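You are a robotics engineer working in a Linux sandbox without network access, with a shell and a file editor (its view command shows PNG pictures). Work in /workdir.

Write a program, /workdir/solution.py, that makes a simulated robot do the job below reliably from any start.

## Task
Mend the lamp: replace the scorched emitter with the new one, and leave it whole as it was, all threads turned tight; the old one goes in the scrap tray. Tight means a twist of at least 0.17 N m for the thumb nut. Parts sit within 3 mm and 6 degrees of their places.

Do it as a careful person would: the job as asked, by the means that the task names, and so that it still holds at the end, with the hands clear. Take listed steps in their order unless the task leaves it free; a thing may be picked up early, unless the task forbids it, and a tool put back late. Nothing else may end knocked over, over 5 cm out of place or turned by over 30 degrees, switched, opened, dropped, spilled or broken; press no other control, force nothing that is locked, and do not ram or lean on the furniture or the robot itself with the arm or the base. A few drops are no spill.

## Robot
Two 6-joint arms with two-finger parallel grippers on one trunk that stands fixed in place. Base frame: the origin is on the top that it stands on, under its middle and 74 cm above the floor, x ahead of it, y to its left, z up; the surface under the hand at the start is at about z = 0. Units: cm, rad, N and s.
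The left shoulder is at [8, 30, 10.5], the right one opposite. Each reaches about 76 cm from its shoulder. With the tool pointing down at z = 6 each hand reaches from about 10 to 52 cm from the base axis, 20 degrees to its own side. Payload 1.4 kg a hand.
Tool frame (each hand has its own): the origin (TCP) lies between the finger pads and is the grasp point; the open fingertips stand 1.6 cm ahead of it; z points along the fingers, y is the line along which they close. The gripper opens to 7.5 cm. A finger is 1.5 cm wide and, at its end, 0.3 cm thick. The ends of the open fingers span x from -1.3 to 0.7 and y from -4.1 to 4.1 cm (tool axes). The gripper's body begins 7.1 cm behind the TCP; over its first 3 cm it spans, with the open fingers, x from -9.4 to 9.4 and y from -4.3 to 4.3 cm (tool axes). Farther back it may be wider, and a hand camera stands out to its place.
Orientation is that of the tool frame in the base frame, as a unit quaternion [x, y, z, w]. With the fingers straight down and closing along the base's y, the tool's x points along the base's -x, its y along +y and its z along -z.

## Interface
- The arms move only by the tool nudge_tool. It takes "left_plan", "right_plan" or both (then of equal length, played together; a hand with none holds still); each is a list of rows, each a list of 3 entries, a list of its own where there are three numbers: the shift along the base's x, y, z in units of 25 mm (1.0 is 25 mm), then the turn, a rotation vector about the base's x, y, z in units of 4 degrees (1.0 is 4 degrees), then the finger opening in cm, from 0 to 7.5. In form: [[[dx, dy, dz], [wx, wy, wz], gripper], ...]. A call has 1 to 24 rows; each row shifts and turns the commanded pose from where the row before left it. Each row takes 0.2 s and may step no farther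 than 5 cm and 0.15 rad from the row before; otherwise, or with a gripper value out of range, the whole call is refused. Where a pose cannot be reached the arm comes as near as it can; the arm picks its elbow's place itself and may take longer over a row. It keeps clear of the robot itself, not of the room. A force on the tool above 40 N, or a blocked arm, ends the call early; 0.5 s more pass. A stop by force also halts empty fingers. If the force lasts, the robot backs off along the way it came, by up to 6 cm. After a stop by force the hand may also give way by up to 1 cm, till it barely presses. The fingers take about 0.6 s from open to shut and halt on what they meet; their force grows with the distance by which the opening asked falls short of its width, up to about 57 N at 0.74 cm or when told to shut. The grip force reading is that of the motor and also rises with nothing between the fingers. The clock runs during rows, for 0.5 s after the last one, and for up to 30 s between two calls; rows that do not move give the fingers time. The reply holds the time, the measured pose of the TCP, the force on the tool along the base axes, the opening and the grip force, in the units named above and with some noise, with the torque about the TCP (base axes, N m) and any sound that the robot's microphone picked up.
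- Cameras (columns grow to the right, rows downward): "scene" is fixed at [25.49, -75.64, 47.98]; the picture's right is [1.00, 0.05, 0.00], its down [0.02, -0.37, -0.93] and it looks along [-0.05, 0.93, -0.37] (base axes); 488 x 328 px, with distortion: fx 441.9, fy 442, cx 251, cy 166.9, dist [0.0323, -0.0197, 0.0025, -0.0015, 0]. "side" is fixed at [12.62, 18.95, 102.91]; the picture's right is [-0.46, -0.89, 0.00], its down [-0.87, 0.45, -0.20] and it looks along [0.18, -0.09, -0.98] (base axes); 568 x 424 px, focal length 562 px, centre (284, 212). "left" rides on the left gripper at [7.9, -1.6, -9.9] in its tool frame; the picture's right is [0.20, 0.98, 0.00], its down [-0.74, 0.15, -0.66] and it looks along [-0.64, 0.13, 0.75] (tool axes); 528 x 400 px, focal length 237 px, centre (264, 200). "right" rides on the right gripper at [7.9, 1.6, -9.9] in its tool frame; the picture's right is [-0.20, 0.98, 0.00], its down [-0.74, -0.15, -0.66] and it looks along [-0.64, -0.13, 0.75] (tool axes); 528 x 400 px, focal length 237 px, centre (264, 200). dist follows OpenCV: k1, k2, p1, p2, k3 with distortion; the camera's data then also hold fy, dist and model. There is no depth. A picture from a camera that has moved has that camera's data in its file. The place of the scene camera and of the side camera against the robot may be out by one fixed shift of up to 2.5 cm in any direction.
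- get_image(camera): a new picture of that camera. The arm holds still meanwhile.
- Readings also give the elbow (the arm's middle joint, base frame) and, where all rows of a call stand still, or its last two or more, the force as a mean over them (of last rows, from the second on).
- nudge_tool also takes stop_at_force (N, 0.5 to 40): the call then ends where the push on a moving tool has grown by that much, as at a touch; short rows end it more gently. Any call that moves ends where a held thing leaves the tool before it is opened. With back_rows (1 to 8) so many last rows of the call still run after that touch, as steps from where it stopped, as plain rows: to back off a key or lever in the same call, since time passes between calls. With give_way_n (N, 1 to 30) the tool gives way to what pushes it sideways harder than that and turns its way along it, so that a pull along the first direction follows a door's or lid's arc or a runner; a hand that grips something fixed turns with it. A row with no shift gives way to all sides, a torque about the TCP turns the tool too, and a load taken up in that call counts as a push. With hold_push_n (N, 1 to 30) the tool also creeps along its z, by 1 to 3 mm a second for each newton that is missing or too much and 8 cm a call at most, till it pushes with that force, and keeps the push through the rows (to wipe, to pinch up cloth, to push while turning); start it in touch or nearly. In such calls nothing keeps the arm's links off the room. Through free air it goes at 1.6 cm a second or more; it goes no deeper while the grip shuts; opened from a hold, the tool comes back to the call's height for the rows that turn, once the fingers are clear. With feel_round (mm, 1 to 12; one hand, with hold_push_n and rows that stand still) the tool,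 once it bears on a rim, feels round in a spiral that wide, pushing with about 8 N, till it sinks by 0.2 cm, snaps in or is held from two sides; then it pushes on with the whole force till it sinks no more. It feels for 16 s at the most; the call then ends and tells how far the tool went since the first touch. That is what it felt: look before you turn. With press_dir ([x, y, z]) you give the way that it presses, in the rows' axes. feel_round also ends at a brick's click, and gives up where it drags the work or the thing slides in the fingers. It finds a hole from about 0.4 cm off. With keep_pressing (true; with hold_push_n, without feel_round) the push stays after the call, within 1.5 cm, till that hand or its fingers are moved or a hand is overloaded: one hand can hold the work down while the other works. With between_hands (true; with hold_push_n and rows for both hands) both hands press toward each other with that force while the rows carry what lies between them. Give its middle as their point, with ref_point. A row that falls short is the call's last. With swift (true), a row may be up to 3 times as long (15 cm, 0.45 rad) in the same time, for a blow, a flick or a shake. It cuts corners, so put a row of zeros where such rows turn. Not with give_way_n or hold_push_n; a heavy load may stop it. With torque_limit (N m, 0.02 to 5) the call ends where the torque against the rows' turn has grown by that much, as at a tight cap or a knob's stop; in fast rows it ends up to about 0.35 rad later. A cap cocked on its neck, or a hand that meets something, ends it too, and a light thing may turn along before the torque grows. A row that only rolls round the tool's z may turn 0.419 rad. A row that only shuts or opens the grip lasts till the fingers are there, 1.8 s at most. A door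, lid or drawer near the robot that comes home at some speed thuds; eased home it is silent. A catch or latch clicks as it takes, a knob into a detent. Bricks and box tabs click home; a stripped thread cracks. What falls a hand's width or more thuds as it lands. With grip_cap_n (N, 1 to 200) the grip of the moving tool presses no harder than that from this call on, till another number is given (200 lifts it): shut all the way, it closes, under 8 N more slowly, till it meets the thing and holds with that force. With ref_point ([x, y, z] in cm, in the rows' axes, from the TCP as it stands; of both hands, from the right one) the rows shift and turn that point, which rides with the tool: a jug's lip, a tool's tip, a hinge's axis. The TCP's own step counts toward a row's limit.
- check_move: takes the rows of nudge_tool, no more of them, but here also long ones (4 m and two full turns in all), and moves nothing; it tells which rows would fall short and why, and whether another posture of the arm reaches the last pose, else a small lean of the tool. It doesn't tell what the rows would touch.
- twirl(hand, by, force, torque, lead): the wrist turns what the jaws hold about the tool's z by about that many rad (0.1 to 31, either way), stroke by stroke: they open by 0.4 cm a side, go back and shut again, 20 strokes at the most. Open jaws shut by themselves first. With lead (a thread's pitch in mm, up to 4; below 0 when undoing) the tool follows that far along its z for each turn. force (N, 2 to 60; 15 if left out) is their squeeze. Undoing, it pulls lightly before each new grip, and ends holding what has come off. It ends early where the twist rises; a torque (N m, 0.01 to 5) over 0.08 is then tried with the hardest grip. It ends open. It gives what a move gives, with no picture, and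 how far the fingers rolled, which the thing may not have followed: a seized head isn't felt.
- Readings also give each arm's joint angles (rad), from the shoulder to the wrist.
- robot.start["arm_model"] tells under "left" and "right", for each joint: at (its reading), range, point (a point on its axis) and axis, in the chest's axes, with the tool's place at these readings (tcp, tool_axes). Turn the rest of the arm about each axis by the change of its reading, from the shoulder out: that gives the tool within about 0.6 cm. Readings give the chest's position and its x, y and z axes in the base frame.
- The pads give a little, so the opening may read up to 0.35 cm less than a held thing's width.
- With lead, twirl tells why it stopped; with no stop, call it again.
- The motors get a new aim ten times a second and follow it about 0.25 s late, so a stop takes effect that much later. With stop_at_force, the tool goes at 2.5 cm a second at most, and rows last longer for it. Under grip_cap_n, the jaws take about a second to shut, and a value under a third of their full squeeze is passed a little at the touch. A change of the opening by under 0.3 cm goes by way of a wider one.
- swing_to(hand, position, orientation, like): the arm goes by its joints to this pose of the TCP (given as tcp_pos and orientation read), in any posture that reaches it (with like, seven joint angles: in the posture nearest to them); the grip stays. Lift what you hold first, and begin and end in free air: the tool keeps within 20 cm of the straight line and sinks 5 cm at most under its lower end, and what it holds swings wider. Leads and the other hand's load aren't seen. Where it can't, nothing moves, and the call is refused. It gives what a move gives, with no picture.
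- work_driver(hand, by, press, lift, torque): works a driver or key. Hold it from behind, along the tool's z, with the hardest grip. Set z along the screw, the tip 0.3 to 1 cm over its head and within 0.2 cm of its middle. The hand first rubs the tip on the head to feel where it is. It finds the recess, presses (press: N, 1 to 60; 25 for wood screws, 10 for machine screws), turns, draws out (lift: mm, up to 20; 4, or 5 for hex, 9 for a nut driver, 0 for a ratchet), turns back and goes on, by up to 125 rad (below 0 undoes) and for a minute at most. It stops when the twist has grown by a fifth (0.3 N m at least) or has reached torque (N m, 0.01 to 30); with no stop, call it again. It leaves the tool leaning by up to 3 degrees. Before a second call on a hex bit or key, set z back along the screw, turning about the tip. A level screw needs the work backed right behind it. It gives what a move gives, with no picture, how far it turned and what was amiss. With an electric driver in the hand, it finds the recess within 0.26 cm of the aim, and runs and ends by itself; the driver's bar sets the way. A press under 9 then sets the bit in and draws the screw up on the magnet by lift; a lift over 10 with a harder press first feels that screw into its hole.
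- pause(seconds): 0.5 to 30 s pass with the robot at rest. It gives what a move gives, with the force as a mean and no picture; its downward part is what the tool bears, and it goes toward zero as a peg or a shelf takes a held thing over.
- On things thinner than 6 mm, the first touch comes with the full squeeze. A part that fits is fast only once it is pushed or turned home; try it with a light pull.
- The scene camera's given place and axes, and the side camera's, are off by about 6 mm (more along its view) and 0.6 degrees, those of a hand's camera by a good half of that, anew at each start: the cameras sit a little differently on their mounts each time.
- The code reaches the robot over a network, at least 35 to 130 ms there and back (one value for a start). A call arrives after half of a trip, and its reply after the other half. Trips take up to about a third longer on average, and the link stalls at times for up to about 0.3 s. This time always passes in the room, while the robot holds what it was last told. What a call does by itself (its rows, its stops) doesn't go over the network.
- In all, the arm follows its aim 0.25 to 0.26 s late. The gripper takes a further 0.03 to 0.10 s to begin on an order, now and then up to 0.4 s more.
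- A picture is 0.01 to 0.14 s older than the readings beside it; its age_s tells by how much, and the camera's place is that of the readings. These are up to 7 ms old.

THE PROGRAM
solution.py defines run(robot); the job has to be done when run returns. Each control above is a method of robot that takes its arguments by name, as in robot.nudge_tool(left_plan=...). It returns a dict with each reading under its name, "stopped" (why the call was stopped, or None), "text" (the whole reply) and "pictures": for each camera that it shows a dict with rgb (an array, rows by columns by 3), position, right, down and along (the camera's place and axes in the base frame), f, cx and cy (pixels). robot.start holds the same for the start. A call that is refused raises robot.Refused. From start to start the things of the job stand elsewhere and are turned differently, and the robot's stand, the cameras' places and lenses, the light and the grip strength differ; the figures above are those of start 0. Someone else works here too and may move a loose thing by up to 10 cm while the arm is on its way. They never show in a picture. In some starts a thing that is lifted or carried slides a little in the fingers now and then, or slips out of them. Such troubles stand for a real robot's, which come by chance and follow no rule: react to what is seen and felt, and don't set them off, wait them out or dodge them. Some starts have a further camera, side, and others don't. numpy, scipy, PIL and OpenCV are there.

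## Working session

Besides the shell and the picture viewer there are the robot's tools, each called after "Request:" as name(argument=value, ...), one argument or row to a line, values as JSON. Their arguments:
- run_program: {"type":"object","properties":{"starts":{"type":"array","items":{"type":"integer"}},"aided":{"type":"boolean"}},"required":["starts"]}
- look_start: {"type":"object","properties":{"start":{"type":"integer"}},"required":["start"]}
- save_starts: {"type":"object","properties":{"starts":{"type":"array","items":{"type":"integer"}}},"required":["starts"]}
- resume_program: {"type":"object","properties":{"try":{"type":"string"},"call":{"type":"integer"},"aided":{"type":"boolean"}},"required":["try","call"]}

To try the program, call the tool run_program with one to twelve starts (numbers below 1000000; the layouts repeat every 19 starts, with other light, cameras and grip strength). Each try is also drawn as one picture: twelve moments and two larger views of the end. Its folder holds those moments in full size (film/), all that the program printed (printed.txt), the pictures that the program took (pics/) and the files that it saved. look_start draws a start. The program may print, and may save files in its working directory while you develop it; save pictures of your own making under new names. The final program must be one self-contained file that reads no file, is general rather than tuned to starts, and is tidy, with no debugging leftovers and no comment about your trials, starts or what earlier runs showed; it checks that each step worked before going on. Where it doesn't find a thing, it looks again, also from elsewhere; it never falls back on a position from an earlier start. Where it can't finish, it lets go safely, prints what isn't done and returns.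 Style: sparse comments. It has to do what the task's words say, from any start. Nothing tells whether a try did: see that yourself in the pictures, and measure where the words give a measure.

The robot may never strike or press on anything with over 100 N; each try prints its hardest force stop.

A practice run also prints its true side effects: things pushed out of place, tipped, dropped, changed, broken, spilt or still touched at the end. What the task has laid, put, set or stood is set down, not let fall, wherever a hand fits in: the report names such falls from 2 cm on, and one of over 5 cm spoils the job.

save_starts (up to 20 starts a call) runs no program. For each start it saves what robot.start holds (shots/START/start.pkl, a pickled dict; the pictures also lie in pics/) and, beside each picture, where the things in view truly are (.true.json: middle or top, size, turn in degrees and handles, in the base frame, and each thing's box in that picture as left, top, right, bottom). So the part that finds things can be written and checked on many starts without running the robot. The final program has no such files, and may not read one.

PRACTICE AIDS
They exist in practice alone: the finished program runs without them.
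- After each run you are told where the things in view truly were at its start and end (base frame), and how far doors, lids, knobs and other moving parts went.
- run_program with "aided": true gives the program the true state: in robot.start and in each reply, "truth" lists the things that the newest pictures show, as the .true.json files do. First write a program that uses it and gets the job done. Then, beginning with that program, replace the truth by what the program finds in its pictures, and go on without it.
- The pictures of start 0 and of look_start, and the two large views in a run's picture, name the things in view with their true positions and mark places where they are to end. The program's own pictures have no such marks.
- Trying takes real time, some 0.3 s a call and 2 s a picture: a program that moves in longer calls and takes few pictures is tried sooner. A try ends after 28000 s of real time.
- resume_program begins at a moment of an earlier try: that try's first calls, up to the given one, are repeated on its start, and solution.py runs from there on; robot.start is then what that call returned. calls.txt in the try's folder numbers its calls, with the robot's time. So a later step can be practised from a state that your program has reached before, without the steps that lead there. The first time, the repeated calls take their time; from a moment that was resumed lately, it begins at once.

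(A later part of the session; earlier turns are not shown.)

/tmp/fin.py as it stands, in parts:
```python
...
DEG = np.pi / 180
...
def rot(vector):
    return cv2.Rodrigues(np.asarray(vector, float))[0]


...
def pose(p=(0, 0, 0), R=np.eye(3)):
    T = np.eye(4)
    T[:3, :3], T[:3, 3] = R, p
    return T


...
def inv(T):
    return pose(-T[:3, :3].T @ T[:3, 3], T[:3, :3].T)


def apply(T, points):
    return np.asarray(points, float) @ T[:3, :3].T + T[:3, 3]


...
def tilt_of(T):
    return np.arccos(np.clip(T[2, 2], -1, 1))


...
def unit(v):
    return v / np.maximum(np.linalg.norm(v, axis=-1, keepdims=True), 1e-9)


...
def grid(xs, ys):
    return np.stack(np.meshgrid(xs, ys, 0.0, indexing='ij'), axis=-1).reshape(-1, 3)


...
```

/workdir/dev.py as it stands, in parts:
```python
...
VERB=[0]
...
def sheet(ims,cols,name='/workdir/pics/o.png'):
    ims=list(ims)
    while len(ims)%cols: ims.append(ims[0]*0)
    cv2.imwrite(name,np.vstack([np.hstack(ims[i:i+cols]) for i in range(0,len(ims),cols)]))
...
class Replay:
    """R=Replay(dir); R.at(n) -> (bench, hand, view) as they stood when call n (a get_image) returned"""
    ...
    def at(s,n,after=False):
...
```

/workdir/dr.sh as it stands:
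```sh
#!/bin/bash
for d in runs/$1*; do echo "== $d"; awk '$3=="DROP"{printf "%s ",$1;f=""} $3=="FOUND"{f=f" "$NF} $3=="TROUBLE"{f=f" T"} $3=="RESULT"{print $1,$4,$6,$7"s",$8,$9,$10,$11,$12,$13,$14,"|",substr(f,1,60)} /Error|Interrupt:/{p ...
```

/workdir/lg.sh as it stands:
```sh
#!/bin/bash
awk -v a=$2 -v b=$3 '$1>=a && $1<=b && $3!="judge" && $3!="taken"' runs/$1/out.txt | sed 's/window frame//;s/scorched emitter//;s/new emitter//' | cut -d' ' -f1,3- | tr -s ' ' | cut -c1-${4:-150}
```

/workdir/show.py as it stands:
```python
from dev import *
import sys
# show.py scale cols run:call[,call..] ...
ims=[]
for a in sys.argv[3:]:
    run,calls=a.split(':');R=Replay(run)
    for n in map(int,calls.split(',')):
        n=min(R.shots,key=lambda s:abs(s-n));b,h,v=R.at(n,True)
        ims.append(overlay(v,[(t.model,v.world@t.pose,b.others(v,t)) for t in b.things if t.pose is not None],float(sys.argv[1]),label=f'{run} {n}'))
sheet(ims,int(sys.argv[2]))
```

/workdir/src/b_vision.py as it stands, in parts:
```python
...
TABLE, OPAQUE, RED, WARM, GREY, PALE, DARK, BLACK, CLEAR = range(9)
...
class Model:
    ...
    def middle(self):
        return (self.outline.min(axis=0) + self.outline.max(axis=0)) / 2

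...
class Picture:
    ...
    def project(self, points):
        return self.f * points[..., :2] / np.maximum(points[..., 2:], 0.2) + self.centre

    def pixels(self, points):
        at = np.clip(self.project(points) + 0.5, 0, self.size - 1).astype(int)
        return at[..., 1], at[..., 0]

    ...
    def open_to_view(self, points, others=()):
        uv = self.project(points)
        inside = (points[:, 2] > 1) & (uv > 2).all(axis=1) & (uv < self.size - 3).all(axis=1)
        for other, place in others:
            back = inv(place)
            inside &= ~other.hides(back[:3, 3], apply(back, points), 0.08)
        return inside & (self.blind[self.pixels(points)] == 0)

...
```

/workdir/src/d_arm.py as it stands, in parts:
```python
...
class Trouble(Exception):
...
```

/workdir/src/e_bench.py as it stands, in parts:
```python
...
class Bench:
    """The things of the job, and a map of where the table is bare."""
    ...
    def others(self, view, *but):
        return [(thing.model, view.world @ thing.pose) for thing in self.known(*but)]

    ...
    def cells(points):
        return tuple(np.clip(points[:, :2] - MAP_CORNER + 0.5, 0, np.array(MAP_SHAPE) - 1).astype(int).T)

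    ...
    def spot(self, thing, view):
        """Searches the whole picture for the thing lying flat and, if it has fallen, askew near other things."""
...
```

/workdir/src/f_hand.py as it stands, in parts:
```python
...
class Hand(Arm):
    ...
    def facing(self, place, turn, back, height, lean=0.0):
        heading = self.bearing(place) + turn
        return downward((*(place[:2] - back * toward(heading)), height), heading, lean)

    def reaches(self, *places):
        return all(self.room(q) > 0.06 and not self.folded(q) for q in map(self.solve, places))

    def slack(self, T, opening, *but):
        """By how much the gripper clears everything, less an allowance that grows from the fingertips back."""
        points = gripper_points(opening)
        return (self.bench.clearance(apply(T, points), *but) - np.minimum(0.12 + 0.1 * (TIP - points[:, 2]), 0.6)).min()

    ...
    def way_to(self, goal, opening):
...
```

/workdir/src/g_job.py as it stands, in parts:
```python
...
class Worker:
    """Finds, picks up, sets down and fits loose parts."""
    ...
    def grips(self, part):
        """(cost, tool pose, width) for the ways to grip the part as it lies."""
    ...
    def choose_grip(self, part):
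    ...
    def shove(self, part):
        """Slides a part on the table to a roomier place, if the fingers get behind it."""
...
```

Request:
run_program(
  starts=[323,324,325,326,327,328,329,330,331,332],
  aided=true,
)

```text
start 323: the program ran to its end; ended at 1203 s after 568 calls; force stops 0; side effects: none; picture: runs/038_start323/film.png
truly, at the start (base frame, cm): new emitter middle [20.9, 11.8, 0.6], turned 94.0 degrees; window frame middle [33.8, 19.5, 6.7], turned -90.0 degrees; thumb nut middle [33.8, 22.9, 7.9], turned -90.0 degrees; thumb nut middle [33.8, 16.1, 7.9], turned -90.0 degrees; scorched emitter middle [33.8, 19.5, 5.6], turned -90.0 degrees; lamp scrap top [34.8, -9.5, 0.4], turned -90.0 degrees; dosing tip middle [40.8, -35.3, 2.6], turned -90.0 degrees; dosing tip middle [40.8, -39.5, 2.6], turned -90.0 degrees; check valve middle [30.8, -34.5, 1.5], turned -90.0 degrees; tip board middle [40.8, -39.5, 0.9], turned -90.0 degrees; check valve middle [31.4, -39.5, 1.5], turned -90.0 degrees; dosing tip middle [40.8, -43.7, 2.6], turned -90.0 degrees; check valve middle [30.8, -44.5, 1.5], turned -90.0 degrees; leaflet middle [62.5, 28.1, 13.3], turned -74.0 degrees; scrap tray middle [34.8, -9.5, 1.5], turned -90.0 degrees; leaflet middle [62.7, -62.5, 13.3], turned -90.0 degrees
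truly, at the end (base frame, cm): new emitter middle [20.9, 10.5, 0.6], turned 77.0 degrees; window frame middle [35.1, 43.1, 0.5], turned -53.0 degrees; thumb nut middle [32.8, 34.4, 0.8], turned -85.0 degrees; thumb nut middle [22.9, 18.5, 0.8], turned 160.0 degrees; scorched emitter middle [34.7, -8.6, 1.0], turned -71.0 degrees; check valve middle [31.4, -39.5, 1.5], turned -90.0 degrees; check valve middle [30.8, -34.5, 1.5], turned -90.0 degrees; check valve middle [30.8, -44.5, 1.5], turned -90.0 degrees; dosing tip middle [40.8, -39.5, 2.6], turned -90.0 degrees; dosing tip middle [40.8, -35.3, 2.6], turned -90.0 degrees; dosing tip middle [40.8, -43.7, 2.6], turned -90.0 degrees; tip board middle [40.8, -39.5, 0.9], turned -90.0 degrees; scrap tray middle [34.8, -9.5, 1.5], turned -90.0 degrees; leaflet middle [62.5, 28.1, 13.3], turned -74.0 degrees; leaflet middle [62.7, -62.5, 13.3], turned -90.0 degrees

start 324: the program ran to its end; ended at 1712 s after 640 calls; force stops 0; side effects: none; picture: runs/038_start324/film.png
truly, at the start (base frame, cm): new emitter middle [34.2, -22.4, 0.6], turned 10.0 degrees; window frame middle [33.8, -10.5, 6.7], turned -90.0 degrees; thumb nut middle [33.8, -7.1, 7.9], turned -90.0 degrees; thumb nut middle [33.8, -13.9, 7.9], turned -90.0 degrees; scorched emitter middle [33.8, -10.5, 5.6], turned -90.0 degrees; lamp scrap top [33.6, -35.7, 0.4], turned -64.0 degrees; scrap tray middle [33.6, -35.7, 1.5], turned -64.0 degrees; leaflet middle [55.6, -2.7, 13.3], turned -73.0 degrees; check valve middle [30.8, -64.5, 1.5], turned -90.0 degrees; tip board middle [40.8, -69.5, 0.9], turned -90.0 degrees; check valve middle [31.4, -69.5, 1.5], turned -90.0 degrees
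truly, at the end (base frame, cm): new emitter middle [26.9, -25.7, 0.6], turned 28.0 degrees; window frame middle [19.3, -41.6, 4.6], turned 46.0 degrees; thumb nut middle [45.7, -7.0, 1.2], turned -137.0 degrees; thumb nut middle [22.8, -15.9, 0.8], turned 71.0 degrees; scorched emitter middle [33.5, -35.7, 1.0], turned -141.0 degrees; lamp scrap top [33.6, -35.7, 0.4], turned -64.0 degrees; scrap tray middle [33.6, -35.7, 1.5], turned -64.0 degrees; check valve middle [30.8, -64.5, 1.5], turned -90.0 degrees; leaflet middle [55.6, -2.7, 13.3], turned -73.0 degrees; check valve middle [31.4, -69.5, 1.5], turned -90.0 degrees

start 325: the program ran to its end; ended at 1500 s after 725 calls; force stops 0; side effects: none; picture: runs/038_start325/film.png
truly, at the start (base frame, cm): new emitter middle [29.1, 5.1, 0.6], turned 160.0 degrees; window frame middle [28.8, -5.5, 6.7], turned -90.0 degrees; thumb nut middle [28.8, -2.1, 7.9], turned -90.0 degrees; thumb nut middle [28.8, -8.9, 7.9], turned -90.0 degrees; scorched emitter middle [28.8, -5.5, 5.6], turned -90.0 degrees; lamp scrap top [35.4, -24.6, 0.4], turned -7.0 degrees; scrap tray middle [35.4, -24.6, 1.5], turned -7.0 degrees; leaflet middle [54.6, 6.9, 13.3], turned -79.0 degrees; dosing tip middle [35.8, -60.3, 2.6], turned -90.0 degrees; tip board middle [35.8, -64.5, 0.9], turned -90.0 degrees
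truly, at the end (base frame, cm): new emitter middle [39.0, -11.7, 0.6], turned 123.0 degrees; window frame middle [31.3, -41.2, 0.5], turned 62.0 degrees; thumb nut middle [19.1, -7.8, 0.8], turned 64.0 degrees; thumb nut middle [22.9, -19.7, 0.8], turned -82.0 degrees; scorched emitter middle [36.0, -24.5, 1.0], turned -106.0 degrees; lamp scrap top [36.4, -24.6, 0.4], turned -12.0 degrees; scrap tray middle [36.4, -24.6, 1.5], turned -12.0 degrees; leaflet middle [54.6, 6.9, 13.3], turned -79.0 degrees; dosing tip middle [35.8, -60.3, 2.6], turned -90.0 degrees

start 326: the program ran to its end; ended at 1654 s after 613 calls; force stops 0; side effects: none; picture: runs/038_start326/film.png
truly, at the start (base frame, cm): new emitter middle [13.8, -13.4, 0.6], turned 50.0 degrees; window frame middle [28.8, -5.5, 6.7], turned -90.0 degrees; thumb nut middle [28.8, -2.1, 7.9], turned -90.0 degrees; thumb nut middle [28.8, -8.9, 7.9], turned -90.0 degrees; scorched emitter middle [28.8, -5.5, 5.6], turned -90.0 degrees; lamp scrap top [36.3, -19.2, 0.4], turned 24.0 degrees; scrap tray middle [36.3, -19.2, 1.5], turned 24.0 degrees; leaflet middle [59.7, -5.3, 13.3], turned -94.0 degrees; tip board middle [35.8, -64.5, 0.9], turned -90.0 degrees; check valve middle [25.8, -69.5, 1.5], turned -90.0 degrees
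truly, at the end (base frame, cm): new emitter middle [33.8, -35.8, 0.6], turned -158.0 degrees; window frame middle [35.1, -20.8, 0.9], turned -65.0 degrees; thumb nut middle [3.3, 6.5, 1.2], turned 89.0 degrees; thumb nut middle [23.5, -20.3, 0.8], turned 47.0 degrees; scorched emitter middle [36.2, -19.1, 2.0], turned -92.0 degrees; lamp scrap top [36.5, -19.1, 0.4], turned 25.0 degrees; scrap tray middle [36.5, -19.1, 1.5], turned 25.0 degrees; check valve middle [25.8, -59.5, 1.5], turned -90.0 degrees; tip board middle [35.8, -64.5, 0.9], turned -90.0 degrees; check valve middle [25.8, -69.5, 1.5], turned -90.0 degrees; leaflet middle [59.7, -5.3, 13.3], turned -94.0 degrees

start 327: the program ran to its end; ended at 1153 s after 562 calls; force stops 0; side effects: none; picture: runs/038_start327/film.png
truly, at the start (base frame, cm): new emitter middle [24.4, 18.5, 0.6], turned 164.0 degrees; window frame middle [33.8, 19.5, 6.7], turned -90.0 degrees; thumb nut middle [33.8, 22.9, 7.9], turned -90.0 degrees; thumb nut middle [33.8, 16.1, 7.9], turned -90.0 degrees; scorched emitter middle [33.8, 19.5, 5.6], turned -90.0 degrees; lamp scrap top [34.8, -9.5, 0.4], turned -90.0 degrees; dosing tip middle [40.8, -35.3, 2.6], turned -90.0 degrees; dosing tip middle [40.8, -39.5, 2.6], turned -90.0 degrees; check valve middle [30.8, -34.5, 1.5], turned -90.0 degrees; tip board middle [40.8, -39.5, 0.9], turned -90.0 degrees; leaflet middle [55.3, 33.4, 13.3], turned -99.0 degrees; check valve middle [31.4, -39.5, 1.5], turned -90.0 degrees; dosing tip middle [40.8, -43.7, 2.6], turned -90.0 degrees; check valve middle [30.8, -44.5, 1.5], turned -90.0 degrees; scrap tray middle [34.8, -9.5, 1.5], turned -90.0 degrees; leaflet middle [62.7, -62.5, 13.3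], turned -90.0 degrees
truly, at the end (base frame, cm): new emitter middle [34.7, -10.8, 1.0], turned 166.0 degrees; window frame middle [26.9, 43.9, 0.5], turned 15.0 degrees; thumb nut middle [32.7, 34.1, 0.8], turned 75.0 degrees; thumb nut middle [21.0, 10.3, 0.8], turned 115.0 degrees; scorched emitter middle [28.8, 4.3, 0.6], turned -99.0 degrees; lamp scrap top [34.8, -9.5, 0.4], turned -90.0 degrees; check valve middle [31.4, -39.5, 1.5], turned -90.0 degrees; check valve middle [30.8, -44.5, 1.5], turned -90.0 degrees; check valve middle [30.8, -34.5, 1.5], turned -90.0 degrees; dosing tip middle [40.8, -39.5, 2.6], turned -90.0 degrees; dosing tip middle [40.8, -43.7, 2.6], turned -90.0 degrees; dosing tip middle [40.8, -35.3, 2.6], turned -90.0 degrees; tip board middle [40.8, -39.5, 0.9], turned -90.0 degrees; scrap tray middle [34.8, -9.5, 1.5], turned -90.0 degrees; leaflet middle [55.3, 33.4, 13.3], turned -99.0 degrees; leaflet middle [62.7, -62.5, 13.3], turned -90.0 degrees

start 328: the program ran to its end; ended at 1095 s after 484 calls; force stops 0; side effects: none; picture: runs/038_start328/film.png
truly, at the start (base frame, cm): new emitter middle [18.1, -2.8, 0.6], turned 142.0 degrees; window frame middle [28.8, -5.5, 6.7], turned -90.0 degrees; thumb nut middle [28.8, -2.1, 7.9], turned -90.0 degrees; thumb nut middle [28.8, -8.9, 7.9], turned -90.0 degrees; lamp scrap top [32.8, -22.8, 0.4], turned -99.0 degrees; scrap tray middle [32.8, -22.8, 1.5], turned -99.0 degrees; leaflet middle [57.0, -7.2, 13.3], turned -77.0 degrees; dosing tip middle [35.8, -60.3, 2.6], turned -90.0 degrees; check valve middle [25.8, -59.5, 1.5], turned -90.0 degrees; tip board middle [35.8, -64.5, 0.9], turned -90.0 degrees
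truly, at the end (base frame, cm): new emitter middle [32.5, -38.1, 0.6], turned 112.0 degrees; window frame middle [32.5, -15.6, 0.5], turned 179.0 degrees; thumb nut middle [18.3, -12.4, 0.8], turned 57.0 degrees; thumb nut middle [40.0, -12.1, 0.8], turned -151.0 degrees; scorched emitter middle [32.7, -25.0, 1.0], turned -22.0 degrees; lamp scrap top [32.4, -25.0, 0.4], turned -94.0 degrees; scrap tray middle [32.4, -25.0, 1.5], turned -94.0 degrees; leaflet middle [57.0, -7.2, 13.3], turned -77.0 degrees

start 329: the program ran to its end; ended at 1232 s after 644 calls; force stops 0; side effects: none; picture: runs/038_start329/film.png
truly, at the start (base frame, cm): new emitter middle [20.3, 7.8, 0.6], turned 89.0 degrees; window frame middle [33.8, 19.5, 6.7], turned -90.0 degrees; thumb nut middle [33.8, 22.9, 7.9], turned -90.0 degrees; thumb nut middle [33.8, 16.1, 7.9], turned -90.0 degrees; scorched emitter middle [33.8, 19.5, 5.6], turned -90.0 degrees; lamp scrap top [34.8, -9.5, 0.4], turned -90.0 degrees; dosing tip middle [40.8, -35.3, 2.6], turned -90.0 degrees; dosing tip middle [40.8, -39.5, 2.6], turned -90.0 degrees; check valve middle [30.8, -34.5, 1.5], turned -90.0 degrees; tip board middle [40.8, -39.5, 0.9], turned -90.0 degrees; check valve middle [31.4, -39.5, 1.5], turned -90.0 degrees; dosing tip middle [40.8, -43.7, 2.6], turned -90.0 degrees; check valve middle [30.8, -44.5, 1.5], turned -90.0 degrees; scrap tray middle [34.8, -9.5, 1.5], turned -90.0 degrees; leaflet middle [62.1, 6.9, 13.3], turned -74.0 degrees; leaflet middle [62.7, -62.5, 13.3], turned -90.0 degrees
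truly, at the end (base frame, cm): new emitter middle [20.7, 8.1, 0.6], turned 74.0 degrees; window frame middle [26.7, 43.5, 0.5], turned -54.0 degrees; thumb nut middle [32.6, 33.9, 0.8], turned 70.0 degrees; thumb nut middle [22.7, 18.0, 0.8], turned -112.0 degrees; lamp scrap top [34.8, -9.5, 0.4], turned -90.0 degrees; check valve middle [31.4, -39.5, 1.5], turned -90.0 degrees; check valve middle [30.8, -44.5, 1.5], turned -90.0 degrees; check valve middle [30.8, -34.5, 1.5], turned -90.0 degrees; dosing tip middle [40.8, -39.5, 2.6], turned -90.0 degrees; dosing tip middle [40.8, -43.7, 2.6], turned -90.0 degrees; dosing tip middle [40.8, -35.3, 2.6], turned -90.0 degrees; tip board middle [40.8, -39.5, 0.9], turned -90.0 degrees; scrap tray middle [34.8, -9.5, 1.5], turned -90.0 degrees; leaflet middle [62.2, 6.9, 13.3], turned -74.0 degrees; leaflet middle [62.7, -62.5, 13.3], turned -90.0 degrees

start 330: the program ran to its end; ended at 1313 s after 546 calls; force stops 0; side effects: none; picture: runs/038_start330/film.png
truly, at the start (base frame, cm): new emitter middle [20.3, -13.7, 0.6], turned 155.0 degrees; window frame middle [28.8, -5.5, 6.7], turned -90.0 degrees; thumb nut middle [28.8, -2.1, 7.9], turned -90.0 degrees; thumb nut middle [28.8, -8.9, 7.9], turned -90.0 degrees; lamp scrap top [30.9, -28.0, 0.4], turned -153.0 degrees; scrap tray middle [30.9, -28.0, 1.5], turned -153.0 degrees; leaflet middle [59.7, -13.1, 13.3], turned -91.0 degrees; dosing tip middle [35.8, -60.3, 2.6], turned -90.0 degrees; check valve middle [25.8, -59.5, 1.5], turned -90.0 degrees; dosing tip middle [35.8, -64.5, 2.6], turned -90.0 degrees; tip board middle [35.8, -64.5, 0.9], turned -90.0 degrees; check valve middle [26.4, -64.5, 1.5], turned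 -90.0 degrees
truly, at the end (base frame, cm): new emitter middle [17.6, -13.9, 0.6], turned 139.0 degrees; window frame middle [25.9, -45.5, 0.5], turned 55.0 degrees; thumb nut middle [19.8, -5.9, 0.8], turned 19.0 degrees; thumb nut middle [39.8, -17.7, 0.8], turned 17.0 degrees; scorched emitter middle [30.7, -27.9, 1.0], turned -64.0 degrees; lamp scrap top [30.9, -28.0, 0.4], turned -153.0 degrees; scrap tray middle [30.9, -28.0, 1.5], turned -153.0 degrees; leaflet middle [59.7, -13.1, 13.3], turned -91.0 degrees; dosing tip middle [35.8, -60.3, 2.6], turned -90.0 degrees; check valve middle [25.8, -59.5, 1.5], turned -90.0 degrees

start 331: the program ran to its end; ended at 1570 s after 737 calls; force stops 0; side effects: none; picture: runs/038_start331/film.png
truly, at the start (base frame, cm): new emitter middle [18.5, 13.6, 0.6], turned 22.0 degrees; window frame middle [33.8, 19.5, 6.7], turned -90.0 degrees; thumb nut middle [33.8, 22.9, 7.9], turned -90.0 degrees; thumb nut middle [33.8, 16.1, 7.9], turned -90.0 degrees; scorched emitter middle [33.8, 19.5, 5.6], turned -90.0 degrees; lamp scrap top [34.8, -9.5, 0.4], turned -90.0 degrees; dosing tip middle [40.8, -35.3, 2.6], turned -90.0 degrees; dosing tip middle [40.8, -39.5, 2.6], turned -90.0 degrees; check valve middle [30.8, -34.5, 1.5], turned -90.0 degrees; tip board middle [40.8, -39.5, 0.9], turned -90.0 degrees; leaflet middle [55.9, 22.2, 13.3], turned -84.0 degrees; check valve middle [31.4, -39.5, 1.5], turned -90.0 degrees; dosing tip middle [40.8, -43.7, 2.6], turned -90.0 degrees; check valve middle [30.8, -44.5, 1.5], turned -90.0 degrees; scrap tray middle [34.8, -9.5, 1.5], turned -90.0 degrees; leaflet middle [62.7, -62.5, 13.3], turned -90.0 degrees
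truly, at the end (base frame, cm): new emitter middle [22.3, 13.8, 0.6], turned 22.0 degrees; window frame middle [27.2, 44.0, 0.5], turned 102.0 degrees; thumb nut middle [33.4, 34.1, 0.8], turned 33.0 degrees; thumb nut middle [21.6, 6.3, 0.8], turned 41.0 degrees; scorched emitter middle [33.4, -8.7, 1.0], turned -157.0 degrees; lamp scrap top [34.8, -9.5, 0.4], turned -90.0 degrees; check valve middle [31.4, -39.5, 1.5], turned -90.0 degrees; check valve middle [30.8, -44.5, 1.5], turned -90.0 degrees; check valve middle [30.8, -34.5, 1.5], turned -90.0 degrees; dosing tip middle [40.8, -39.5, 2.6], turned -90.0 degrees; dosing tip middle [40.8, -43.7, 2.6], turned -90.0 degrees; dosing tip middle [40.8, -35.3, 2.6], turned -90.0 degrees; scrap tray middle [34.8, -9.5, 1.5], turned -90.0 degrees; tip board middle [40.8, -39.5, 0.9], turned -90.0 degrees; leaflet middle [55.9, 22.2, 13.3], turned -84.0 degrees; leaflet middle [62.7, -62.5, 13.3], turned -90.0 degrees

start 332: the program ran to its end; ended at 1285 s after 651 calls; force stops 0; side effects: none; picture: runs/038_start332/film.png
truly, at the start (base frame, cm): new emitter middle [40.6, -4.9, 0.6], turned -85.0 degrees; window frame middle [28.8, -5.5, 6.7], turned -90.0 degrees; thumb nut middle [28.8, -2.1, 7.9], turned -90.0 degrees; thumb nut middle [28.8, -8.9, 7.9], turned -90.0 degrees; scorched emitter middle [28.8, -5.5, 5.6], turned -90.0 degrees; lamp scrap top [24.3, -24.6, 0.4], turned -6.0 degrees; scrap tray middle [24.3, -24.6, 1.5], turned -6.0 degrees; leaflet middle [58.0, -11.1, 13.3], turned -85.0 degrees; dosing tip middle [35.8, -60.3, 2.6], turned -90.0 degrees; tip board middle [35.8, -64.5, 0.9], turned -90.0 degrees; check valve middle [25.8, -69.5, 1.5],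 turned -90.0 degrees
truly, at the end (base frame, cm): new emitter middle [40.2, -16.5, 0.6], turned -90.0 degrees; window frame middle [36.5, -38.2, 0.5], turned 96.0 degrees; thumb nut middle [18.3, -10.4, 0.8], turned -56.0 degrees; thumb nut middle [36.3, -26.3, 0.8], turned 66.0 degrees; scorched emitter middle [24.1, -24.6, 1.0], turned -93.0 degrees; lamp scrap top [24.3, -24.6, 0.4], turned -7.0 degrees; scrap tray middle [24.3, -24.6, 1.5], turned -7.0 degrees; leaflet middle [58.0, -11.1, 13.3], turned -85.0 degrees; dosing tip middle [35.8, -60.3, 2.6], turned -90.0 degrees; tip board middle [35.8, -64.5, 0.9], turned -90.0 degrees; check valve middle [25.8, -69.5, 1.5], turned -90.0 degrees
```

```bash
cd /workdir; ./dr.sh 038 | grep -v ' ok [a-z]* [0-9]\{2\}s' ; ./dr.sh 038 | grep -c ' ok '; cat y36.py
```

```text
== runs/038_start323
194 247 ok frame 138s | 54 0
398 433 ok frame 103s | 12 10
== runs/038_start324
183 269 ok frame 169s | 39 0
374 422 FAIL frame 95s there is no clear way | 11 T T T T
453 639 FAIL nut 723s the thumb nut was not found | T T T T
== runs/038_start325
237 276 ok emitter 111s | 10 T T 10
350 457 ok frame 196s | 10 0 T
511 560 ok frame 160s | 12 0 0 0
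608 719 ok nut 165s | 180 T 180
== runs/038_start326
191 206 FAIL frame 80s the window frame could not be gripped | 0 T 0 T 0 T 0 T
284 381 ok emitter 149s | 180 180
400 FAIL frame 63s the window frame could not be gripped | 180 180 0 T 0 T 0 T
414 612 FAIL nut 740s the thumb nut was not found | T T T T
== runs/038_start327
501 556 ok nut 106s | 90 T 90 0
== runs/038_start328
185 202 FAIL frame 87s the window frame could not be gripped | 4 T 0 T 0 T 0 T
252 313 ok emitter 107s | 180 90
366 FAIL frame 164s the window frame could not be gripped | 0 0 T 0 0 0 T 0 T
== runs/038_start329
149 236 ok frame 148s | 0 0
420 500 ok frame 132s | 0
559 638 ok nut 164s | 180 180 180 0
== runs/038_start330
143 226 ok frame 153s | 0 0
304 357 ok emitter 228s | 0
== runs/038_start331
174 260 ok frame 169s | 0 T T 0
264 321 ok frame 122s | 23 0 T 0
367 FAIL emitter 13s stopped in row 1 (left hand): the | 0
453 527 ok frame 124s | 9
579 731 ok nut 447s | 90 T T 90 0
== runs/038_start332
477 544 ok frame 119s | 17
83
# y36.py run idx from to : believed and true pose at each picture
from dev import *
import sys
R=Replay(sys.argv[1]);i=int(sys.argv[2]);last=None
name=Bench().things[i].name
for n in R.shots:
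    if int(sys.argv[3])<=n<=int(sys.argv[4]):
        S=R.L[min(n+1,len(R.L)-1)][2]['state'];T,g,lost=S['things'][i];m=apply(T,Bench().things[i].model.middle) if last is None else apply(T,mid)
        if last is None: mid=Bench().things[i].model.middle
        tr=[t for t in R.L[n][2]['truth'] if t['name']==name]
        t=min(tr,key=lambda t:norm(t['centre']-m)) if tr else None
        held=any(h[3]==i for h in S['hands'].values())
        s=f"{'H' if held else 'L' if lost else ' '} {m.round(1)} {tilt_of(T)/DEG:.0f} | {t and t['centre']} {t and t['tilt']} {t and t['yaw']}"
        key=(held,lost,round(tilt_of(T)/DEG/8),str(t and np.round(t['centre'])),t and round(t['tilt']/8))
        if key!=last: print(n,s)
        last=key
```

```bash
cd /workdir && grep -E 'DROP|RESULT|FOUND|TROUBLE' runs/038_start327/out.txt | grep -i emitter | cut -c1-120; python3 y36.py 038_start327 3 195 330; echo; python3 y36.py 038_start327 4 195 400
```

```text
253 546 DROP scorched emitter [35.35 20.71 10.08]
258 565 FOUND scorched emitter [25.58 20.61  1.05] -14 30
274 603 RESULT ok scorched emitter 57
278 613 FOUND new emitter [25.64 20.12 -0.01] 168 0
291 631 DROP new emitter [35.21 18.76 10.18]
296 649 FOUND new emitter [35.42 19.34  5.47] 131 8
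306 674 RESULT ok new emitter 43
310 680 DROP new emitter [33.96 20.48 10.42]
313 688 FOUND new emitter [27.38 13.92  1.8 ] 17 90
331 724 FOUND new emitter [29.8   4.36 -0.01] 168 0
340 741 RESULT ok new emitter 61
196   [34.8 19.5  5.6] 0 | [33.8, 19.5, 5.6] 0 -90.0
254   [25.6 20.9  1.5] 30 | [24.7, 20.8, 1.5] 31 -104.0
268 H [ 35.2 -10.4   5.3] 18 | [24.7, 20.2, 0.6] 0 -101.0
274   [ 35.6 -10.2   1.6] 21 | [24.7, 20.2, 0.6] 0 -101.0
287   [ 35.6 -10.2   1.6] 21 | [24.6, 20.3, 1.9] 0 -101.0
292   [ 35.6 -10.2   1.6] 21 | [34.3, 19.4, 5.9] 11 -139.0
306   [ 35.6 -10.2   1.6] 21 | [33.8, 19.7, 7.0] 10 -139.0
311   [ 35.6 -10.2   1.6] 21 | [26.8, 13.8, 1.8] 90 -124.0
323   [ 35.6 -10.2   1.6] 21 | [27.0, 13.6, 2.9] 90 -124.0
325   [ 35.6 -10.2   1.6] 21 | [28.5, 4.9, 3.2] 31 -104.0
329   [ 35.6 -10.2   1.6] 21 | [28.8, 4.6, 0.6] 0 -102.0

196   [25.3 18.4  0.6] 0 | [24.4, 18.5, 0.6] 0 164.0
268   [25.3 18.4  0.6] 0 | [34.4, -11.2, 5.2] 19 166.0
274   [25.3 18.4  0.6] 0 | [34.7, -10.8, 1.0] 0 166.0
287 H [25.6 20.1  1.9] 1 | [34.7, -10.8, 1.0] 0 166.0
292   [35.8 18.4  6.9] 73 | [34.7, -10.8, 1.0] 0 166.0
294   [35.4 19.4  6.1] 8 | [34.7, -10.8, 1.0] 0 166.0
306 H [34.8 19.5  6.9] 10 | [34.7, -10.8, 1.0] 0 166.0
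311   [28.1 14.1  2.5] 87 | [34.7, -10.8, 1.0] 0 166.0
323 H [27.9 13.5  3.1] 90 | [34.7, -10.8, 1.0] 0 166.0
325 H [29.5  4.5  3.5] 31 | [34.7, -10.8, 1.0] 0 166.0
329   [29.9  4.2  0.6] 0 | [34.7, -10.8, 1.0] 0 166.0
340 H [29.7  4.2  2. ] 1 | [34.7, -10.8, 1.0] 0 166.0
346   [29.8  4.1  0.6] 0 | [34.7, -10.8, 1.0] 0 166.0
```

```bash
cd /workdir && python3 show.py 1 3 038_start326:194 038_start328:188,364 038_start324:415,421,456; cat y51.py; python3 y36.py 038_start326 2 190 206;  python3 y36.py 038_start328 2 184 202; echo; python3 y36.py 038_start324 2 374 424; ./lg.sh 038_start324 405 423 120
```

```text
from dev import *
import sys,time
np.set_printoptions(precision=2,suppress=True,legacy='1.25',linewidth=150);VERB[0]=1
for run,n,i in (('032_start212',170,5),('032_start216',157,5),('032_start218',377,2),('032_start212',607,2),('032_start215',499,2),('032_start222',543,2),('032_start223',353,2),('032_start223',140,5),('031_start223',330,2)):
    b,h,v=Replay(run).at(n,True);w=Worker(h);t=b.things[i];t.lost=False;t0=time.time()
    def tr(G,o=0): print('route',h.way_to(G,o) is not None);raise Trouble('')
    h.travel=tr
    try: w.set_aside() if h.held else w.pick(t)
    except Trouble as e: print(e,run,time.time()-t0)
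    if n==140: cv2.imwrite('pics/o.png',chartpic(b))
192   [ 34.9 -20.7   0.9] 0 | [35.1, -20.8, 0.9] 0 -65.0
194 L [ 34.9 -20.7   0.9] 0 | [35.1, -20.8, 0.9] 0 -65.0
196   [ 35.2 -20.8   0.9] 0 | [35.1, -20.8, 0.9] 0 -65.0
198 L [ 35.2 -20.9   0.9] 0 | [35.1, -20.8, 0.9] 0 -65.0
200   [ 35.2 -20.8   0.9] 0 | [35.1, -20.8, 0.9] 0 -65.0
202 L [ 35.2 -20.8   0.9] 0 | [35.1, -20.8, 0.9] 0 -65.0
204   [ 35.2 -20.8   0.9] 0 | [35.1, -20.8, 0.9] 0 -65.0
206 L [ 35.3 -20.8   0.9] 0 | [35.1, -20.8, 0.9] 0 -65.0
186   [ 31.6 -15.6   0.5] 0 | [31.8, -15.6, 0.5] 180 -178.0
188   [ 31.6 -15.6   0.2] 4 | [31.8, -15.6, 0.5] 180 -178.0
190 L [ 31.6 -15.6   0.2] 4 | [31.8, -15.6, 0.5] 180 -178.0
192   [ 31.6 -15.6   0.5] 0 | [31.8, -15.6, 0.5] 180 -178.0
194 L [ 31.6 -15.6   0.5] 0 | [31.8, -15.6, 0.5] 180 -178.0
196   [ 31.6 -15.6   0.5] 0 | [31.8, -15.6, 0.5] 180 -178.0
198 L [ 31.6 -15.6   0.5] 0 | [31.8, -15.6, 0.5] 180 -178.0
200   [ 31.5 -15.6   0.5] 0 | [31.8, -15.6, 0.5] 180 -178.0
202 L [ 31.5 -15.6   0.5] 0 | [31.8, -15.6, 0.5] 180 -178.0

375   [29.6 -1.5  0.9] 10 | [28.6, -1.2, 1.0] 168 -1.0
386 H [29.6 -1.6  2.2] 11 | [28.6, -1.2, 2.0] 168 -1.0
388 H [21.8  3.9  3.1] 179 | [20.9, 4.1, 2.9] 178 14.0
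392   [21.9  3.7  0.5] 180 | None None None
401 H [21.8  3.5  1.7] 180 | [20.8, 3.7, 1.5] 179 13.0
403 H [21.7  3.8  3.2] 179 | [20.6, 4.0, 3.0] 179 48.0
407   [21.6  3.6  0.5] 180 | [20.6, 3.8, 0.5] 180 48.0
416 H [21.5  3.3  1.7] 179 | [20.5, 3.4, 1.5] 179 48.0
418 H [21.3  2.9  4.3] 179 | [20.4, 3.0, 4.1] 178 48.0
420 H [21.3  2.6  6.9] 178 | [20.3, 2.7, 6.7] 177 48.0
422 H [21.2  2.2  9.5] 178 | [20.1, 2.3, 9.3] 177 48.0
407 grip 2.29 1.4 [21.09 3.04 1.73] 0.83 0.84
413 at [ 0.13 -0.07 -0.09 0.15 0.51 0.03]
414 closed 4.3 4.380000000000022
416 held [ 0.01 -0.34 0.42] 132.5
416 aside [28. 6. 0.]
416 TROUBLE there is no clear way
418 held [ 0.02 -0.36 0.42] 132.9
418 aside [28. 6. 0.]
418 TROUBLE there is no clear way
420 held [-0. -0.32 0.41] 132.9
420 aside [28. 6. 0.]
420 TROUBLE there is no clear way
422 held [ 0.01 -0.33 0.41] 132.8
422 aside [28. 6. 0.]
422 TROUBLE there is no clear way
422 RESULT FAIL 95 there is no clear way
423 aside [28. 6. 0.]
423 TROUBLE there is no clear way
```

View /workdir/pics/o.png

```text
The path /workdir/pics/o.png does not exist. Please provide a valid path.
```

```bash
cd /workdir && python3 show.py 1 3 038_start326:194 038_start328:188,364 038_start324:415,456,470
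```

```text
(no output)
```

View /workdir/pics/o.png

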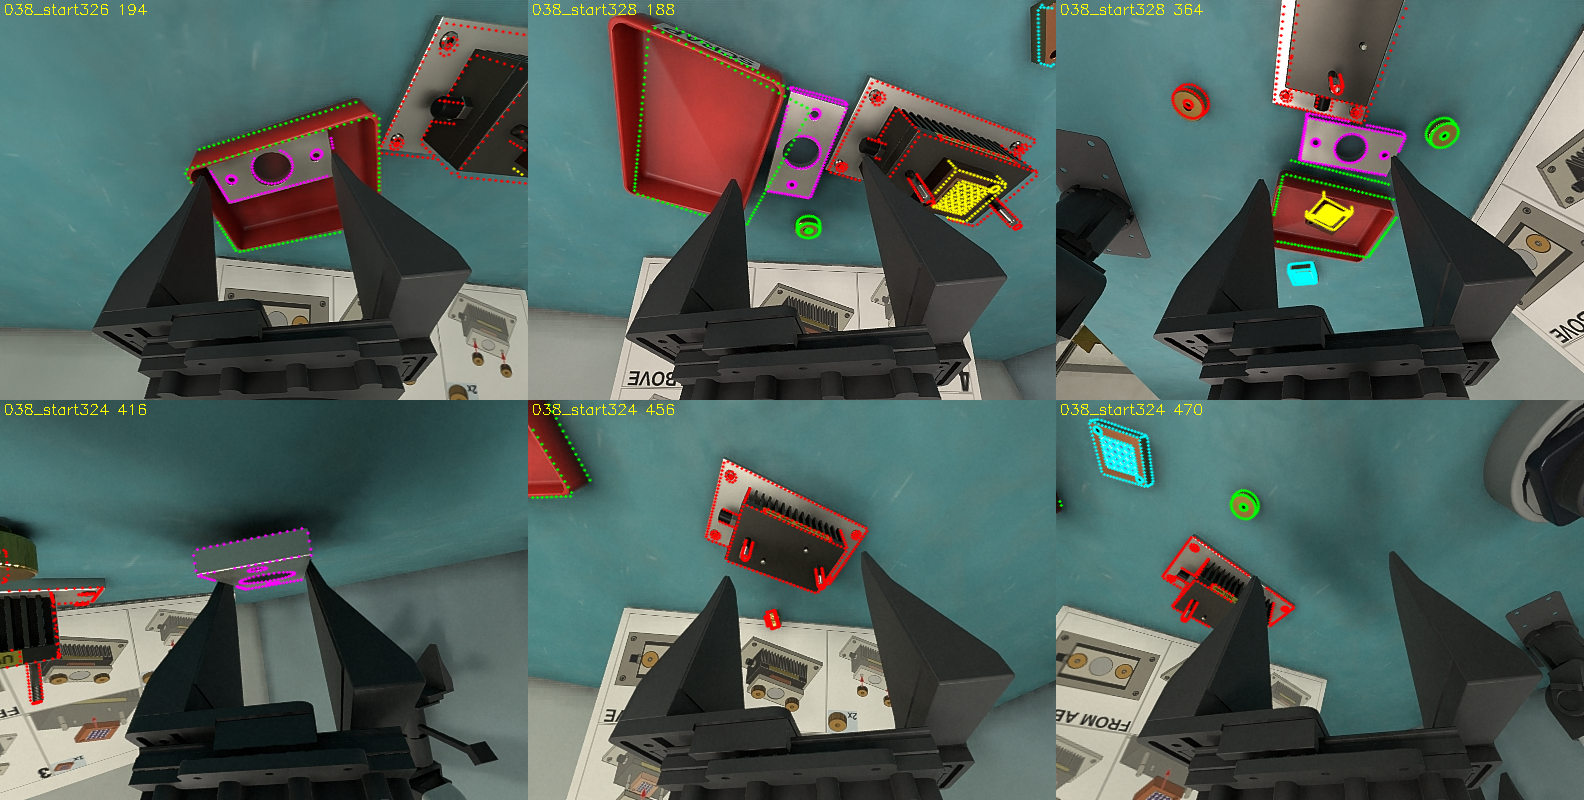

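```bash
cd /workdir && ./lg.sh 038_start324 453 475 140 | head -20; awk '$1>=453&&$1<=462&&$3=="judge"&&$6=="True"' runs/038_start324/out.txt | cut -c1-110 | sort -k1,1n -k12,12nr | awk '{if(c[$1]++<2)print}'; echo; ./lg.sh 038_start328 326 366 130 | grep -v confirm; python3 y36.py 038_start328 2 326 366
```

```text
453 DROP thumb nut [35.61 -8.73 10.4 ]
454 987 judge thumb nut True 0.44 0.72 1.0 0.0 0.0 6 [47.26 -7.99  1.21] 90
454 987 judge thumb nut True 0.43 0.72 1.0 0.0 0.0 5 [47.25 -7.99  1.22] 90
456 1002 judge thumb nut True 0.55 0.64 1.0 0.68 0.0 12 [46.66 -6.87  0.26] 39
456 1002 judge thumb nut True 0.56 0.63 1.0 0.68 0.0 12 [46.68 -6.86  0.24] 39
458 1016 judge thumb nut True 0.46 0.83 1.0 0.0 0.0 8 [47.35 -8.02  1.05] 90
458 1016 judge thumb nut True 0.46 0.83 1.0 0.0 0.0 8 [47.35 -8.03  1.05] 90
461 1027 judge thumb nut True 0.71 0.85 1.0 0.01 0.0 20 [47.15 -8.02  1.3 ] 90
461 1027 judge thumb nut True 0.68 0.85 1.0 0.01 0.0 19 [47.13 -8.02  1.32] 90

327 held [-0.02 0.27 0.35] 0.8
327 RESULT ok 25
327 aside [ 32. -38. 0.]
330 down -0.14 0.5
342 FOUND [ 31.6 -15.67 -0.02] 92 0
342 TROUBLE the could not be gripped
346 FOUND [ 31.47 -15.57 -0.02] 92 0
346 shove [ 31.47 -15.57 0.49] [ 37.64 -15.57 1.95] -0.15 0.0 [-5.9 -0. 0. ]
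352 FOUND [ 27.39 -15.08 -0.02] 88 0
352 shove [ 27.39 -15.08 0.49] [ 21.3 -17.6 1.95] 2.28 0.0 [4.53 1.88 0. ]
362 FOUND [ 32.33 -15.6 -0.02] 91 0
362 TROUBLE the could not be gripped
366 FOUND [ 32.25 -15.39 -0.02] 92 0
366 TROUBLE the could not be gripped
366 RESULT FAIL 164 the window frame could not be gripped
327 L [ 31.5 -15.6   0.5] 0 | [31.8, -15.6, 0.5] 180 -178.0
334   [ 32.1 -36.6   2.9] 61 | [31.8, -15.6, 0.5] 180 -178.0
336   [ 35.7 -63.2   0.5] 0 | [31.8, -15.6, 0.5] 180 -178.0
338 L [ 35.7 -63.2   0.5] 0 | [31.8, -15.6, 0.5] 180 -178.0
340   [ 31.6 -15.5   0.5] 0 | [31.8, -15.6, 0.5] 180 -178.0
342 L [ 31.6 -15.7   0.5] 0 | [31.8, -15.6, 0.5] 180 -178.0
344   [ 31.5 -15.6   0.5] 0 | [31.8, -15.6, 0.5] 180 -178.0
350   [ 27.3 -15.3   0.5] 0 | None None None
356   [ 30.  -14.8   1.2] 162 | [30.2, -15.2, 1.2] 162 180.0
358   [ 32.3 -15.6   0.5] 0 | [32.6, -15.5, 0.5] 180 -179.0
362 L [ 32.3 -15.6   0.5] 0 | [32.6, -15.5, 0.5] 180 -179.0
364   [ 32.3 -15.4   0.5] 0 | [32.6, -15.5, 0.5] 180 -179.0
366 L [ 32.3 -15.4   0.5] 0 | [32.6, -15.5, 0.5] 180 -179.0
```

```bash
cd /workdir && cat > y75.py <<'EOF'
from dev import *
np.set_printoptions(precision=2,suppress=True,legacy='1.25',linewidth=170)
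R=Replay('038_start324');ims=[]
am=Bench.amid_table;po=Bench.possible
def amid(thing,view,T,others):
    ring = [rot(k * np.pi / 12 * Z) @ X * (thing.model.radius + 1.2) for k in range(24)]
    points = apply(view.world, apply(T, thing.model.middle) * (1, 1, 0) + ring)
    points = points[view.open_to_view(points, others + [(thing.model, view.world @ T)])]
    rec.append((int(view.colours[TABLE][view.pixels(points)].sum()),len(points),T,view.project(points)))
    return am(thing,view,T,others)
Bench.amid_table=staticmethod(amid)
for n in (454,456,458,461):
    rec=[];b,h,v=R.at(n);t=b.nuts[0];t.lost=True;f=b.spot(t,v)
    print(n,bool(f),[(r[0],r[1]) for r in rec][:6],[x['centre'] for x in R.L[n][2]['truth'] if x['name']=='thumb nut'])
    c=v.project(apply(v.world,(46.8,-7.3,1.2))).astype(int)
    im=np.clip(v.rgb,0,255).astype(np.uint8)[...,::-1].copy()
    if rec:
        for u in rec[0][3].round().astype(int): im[u[1],u[0]]=(0,0,255)
    ims.append(cv2.resize(im[max(c[1]-40,0):,max(c[0]-40,0):][:80,:80],(320,320),interpolation=cv2.INTER_CUBIC))
sheet(ims,4)
EOF
python3 y75.py
```

```text
454 True [(17, 22), (17, 22), (15, 22), (15, 22), (15, 22), (15, 22)] [[45.7, -7.0, 1.2], [22.8, -15.9, 0.8]]
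456 True [(16, 21), (15, 21), (16, 21), (16, 21), (15, 21), (15, 21)] [[45.7, -7.0, 1.2], [22.8, -15.9, 0.8]]
458 True [(15, 24), (15, 24), (15, 24), (15, 24), (15, 24), (15, 24)] [[45.7, -7.0, 1.2], [22.8, -15.9, 0.8]]
461 True [(12, 20), (12, 19), (11, 17), (12, 20), (11, 20), (12, 20)] [[45.7, -7.0, 1.2], [22.8, -15.9, 0.8]]
```

View /workdir/pics/o.png

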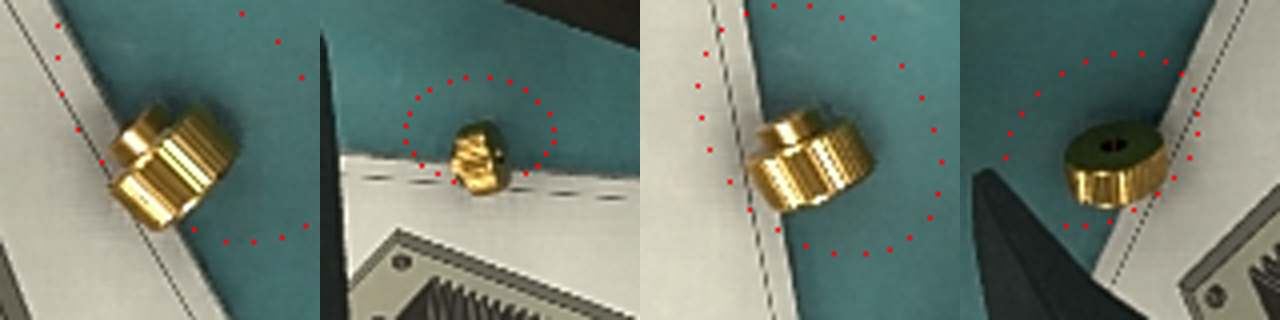

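```bash
cd /workdir && cat > y76.py <<'EOF'
from dev import *
import time
np.set_printoptions(precision=2,suppress=True,legacy='1.25',linewidth=170)
R=Replay('038_start324');b,h,v=R.at(461);t=b.nuts[0];t.lost=True;f=b.spot(t,v);p=t.middle();print(p,t.pose[:3,2])
for turn in (0,-1,1,-1.7,1.7):
    print(turn,[(back,lean,(lambda w:w and round(w[-1][2,3],1))(h.way_to(h.facing(p,turn,back,p[2]+5,lean),7.5))) for back,lean in ((2,0),(5,0.2),(8,0.4),(11,.5))])
i,j=b.cells(p[None]);print(b.heights[i[0]-4:i[0]+6,j[0]-5:j[0]+6].astype(int))
w=Worker(h);VERB[0]=1;t0=time.process_time();print(w.choose_grip(t),time.process_time()-t0)
G=sorted(w.grips(t),key=lambda g:g[0]);print(len(G),sum(h.reaches(T) for _,T,_ in G),sorted(round(h.slack(T,wd+.7,t),2) for _,T,wd in G)[-5:])
def tr(G,o=0): print('route',h.way_to(G,o) is not None);raise Trouble('')
h.travel=tr
try: print(w.shove(t))
except Trouble: pass
EOF
python3 y76.py
```

```text
[46.62 -7.49  1.23] [-0.69  0.72 -0.  ]
0 [(2, 0, None), (5, 0.2, 8.6), (8, 0.4, 8.6), (11, 0.5, 11.4)]
-1 [(2, 0, None), (5, 0.2, 12.6), (8, 0.4, 11.4), (11, 0.5, 11.4)]
1 [(2, 0, None), (5, 0.2, 13.0), (8, 0.4, 9.4), (11, 0.5, 7.4)]
-1.7 [(2, 0, None), (5, 0.2, None), (8, 0.4, None), (11, 0.5, None)]
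1.7 [(2, 0, None), (5, 0.2, None), (8, 0.4, None), (11, 0.5, None)]
[[ 0  0  0  0  0  0  0  0  0  0  0]
 [ 0  0  0  0  0  0  0  0  0  0  0]
 [ 0  0  0  0  0  0  0  0  0  0  4]
 [ 0  0  0  0  0  0  0  4  4  4  6]
 [ 0  0  0  0  4  4  4  6  6  6  8]
 [ 0  4  4  4  6  6  6  8  8  8 10]
 [ 4  6  6  6  8  8  8 10 10 10 12]
 [ 6  8  8  8 10 10 10 12 12 12 14]
 [ 8 10 10 10 12 12 12 14 14 14 16]
 [10 12 12 12 14 14 14 16 16 16 18]]
None 2.614976328000001
1536 767 [-3.75, -3.75, -3.75, -3.75, -3.72]
False
```

```bash
cd /workdir && cp -r src src_038 && cat > y77.py <<'EOF'
from dev import *
import sys
def paleness(v,T,others):
    eye=inv(T)[:3,3]
    face=grid(*[np.linspace(-1.6,1.6,17)]*2)+1.2*(eye[2]>0.6)*Z
    pts=apply(T,face);size=abs(face[:,:2]).max(axis=1);op=v.open_to_view(pts,others)
    chip,rim=(v.rgb[v.pixels(pts[op&m])][:,2] for m in (size<1.05,size>1.35))
    if min(len(chip),len(rim))<40: return None
    return (np.median(chip)+8)/(np.median(rim)+8),abs(unit(eye)[2])
out={3:[],4:[]}
for d in sorted(glob.glob('runs/03[678]*'))[int(sys.argv[1])::2]:
    run=d[5:];R=Replay(run)
    for n in R.shots:
        S=R.L[min(n+1,len(R.L)-1)][2]['state'];held=[h[3] for h in S['hands'].values() if h[3] in(3,4)]
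        seated=S['flags'][4][0] and not R.L[n][2]['state']['flags'][4][0]
        if held or seated:
            i=held[0] if held else 4
            b,h,v=R.at(n,True);t=b.things[i];r=paleness(v,v.world@t.pose,b.others(v,t))
            if r: out[i].append((round(float(r[0]),2),round(float(r[1]),2),run[-3:],n,round(tilt_of(t.pose)/DEG),'S'*bool(seated)))
            elif seated: print('seated none',run,n)
print('old',len(out[3]),sorted(out[3])[-8:])
print('new upright',len(out[4]),sorted(x for x in out[4] if x[4]<35)[:14])
print('seated',sorted(x[0] for x in out[4] if x[5]))
EOF
python3 y77.py 0 > /tmp/b0 & python3 y77.py 1 > /tmp/b1; wait; cat /tmp/b0 /tmp/b1
```

```text
old 15 [(1.08, 0.85, '329', 298, 15, ''), (1.09, 0.44, '327', 268, 18, ''), (1.18, 0.84, '402', 150, 1, ''), (1.23, 0.81, '404', 152, 0, ''), (1.3, 0.83, '400', 154, 0, ''), (1.32, 0.83, '406', 149, 1, ''), (1.37, 0.82, '408', 155, 1, ''), (1.51, 0.83, '414', 151, 1, '')]
new upright 138 [(0.77, 0.84, '327', 340, 1, ''), (0.8, 0.84, '327', 342, 1, ''), (0.83, 0.84, '327', 306, 10, ''), (0.93, 0.84, '327', 287, 1, ''), (1.0, 0.38, '327', 325, 31, ''), (2.06, 0.82, '329', 345, 1, ''), (2.07, 0.78, '412', 179, 0, ''), (2.07, 0.82, '323', 321, 10, ''), (2.13, 0.78, '412', 181, 1, ''), (2.14, 0.82, '323', 323, 1, ''), (2.15, 0.78, '412', 183, 1, ''), (2.17, 0.82, '329', 343, 1, ''), (2.19, 0.78, '412', 175, 0, ''), (2.19, 0.78, '412', 185, 1, '')]
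seated [2.93, 2.95, 2.97, 3.0, 3.03, 3.05, 3.09, 3.34, 3.38, 3.49]
old 16 [(1.32, 0.82, '332', 379, 0, ''), (1.33, 0.81, '417', 146, 1, ''), (1.34, 0.89, '328', 230, 0, ''), (1.35, 0.83, '411', 155, 1, ''), (1.4, 0.89, '328', 232, 1, ''), (1.4, 0.92, '324', 298, 1, ''), (1.43, 0.84, '415', 154, 1, ''), (1.62, 0.85, '409', 153, 1, '')]
new upright 148 [(1.0, 0.09, '326', 327, 7, ''), (1.5, 0.99, '328', 302, 13, ''), (1.88, 0.98, '326', 369, 11, ''), (1.95, 0.95, '326', 267, 1, ''), (1.98, 0.8, '403', 189, 1, ''), (2.0, 0.8, '403', 177, 1, ''), (2.05, 0.8, '403', 175, 1, ''), (2.05, 0.8, '403', 179, 1, ''), (2.05, 0.8, '403', 181, 1, ''), (2.08, 0.8, '403', 187, 1, ''), (2.08, 0.8, '403', 191, 1, ''), (2.1, 0.8, '403', 183, 1, ''), (2.11, 0.8, '403', 173, 1, ''), (2.13, 0.8, '403', 171, 1, '')]
seated [2.35, 2.74, 2.98, 3.03, 3.12, 3.3, 3.31, 3.44, 3.48, 3.58]
```

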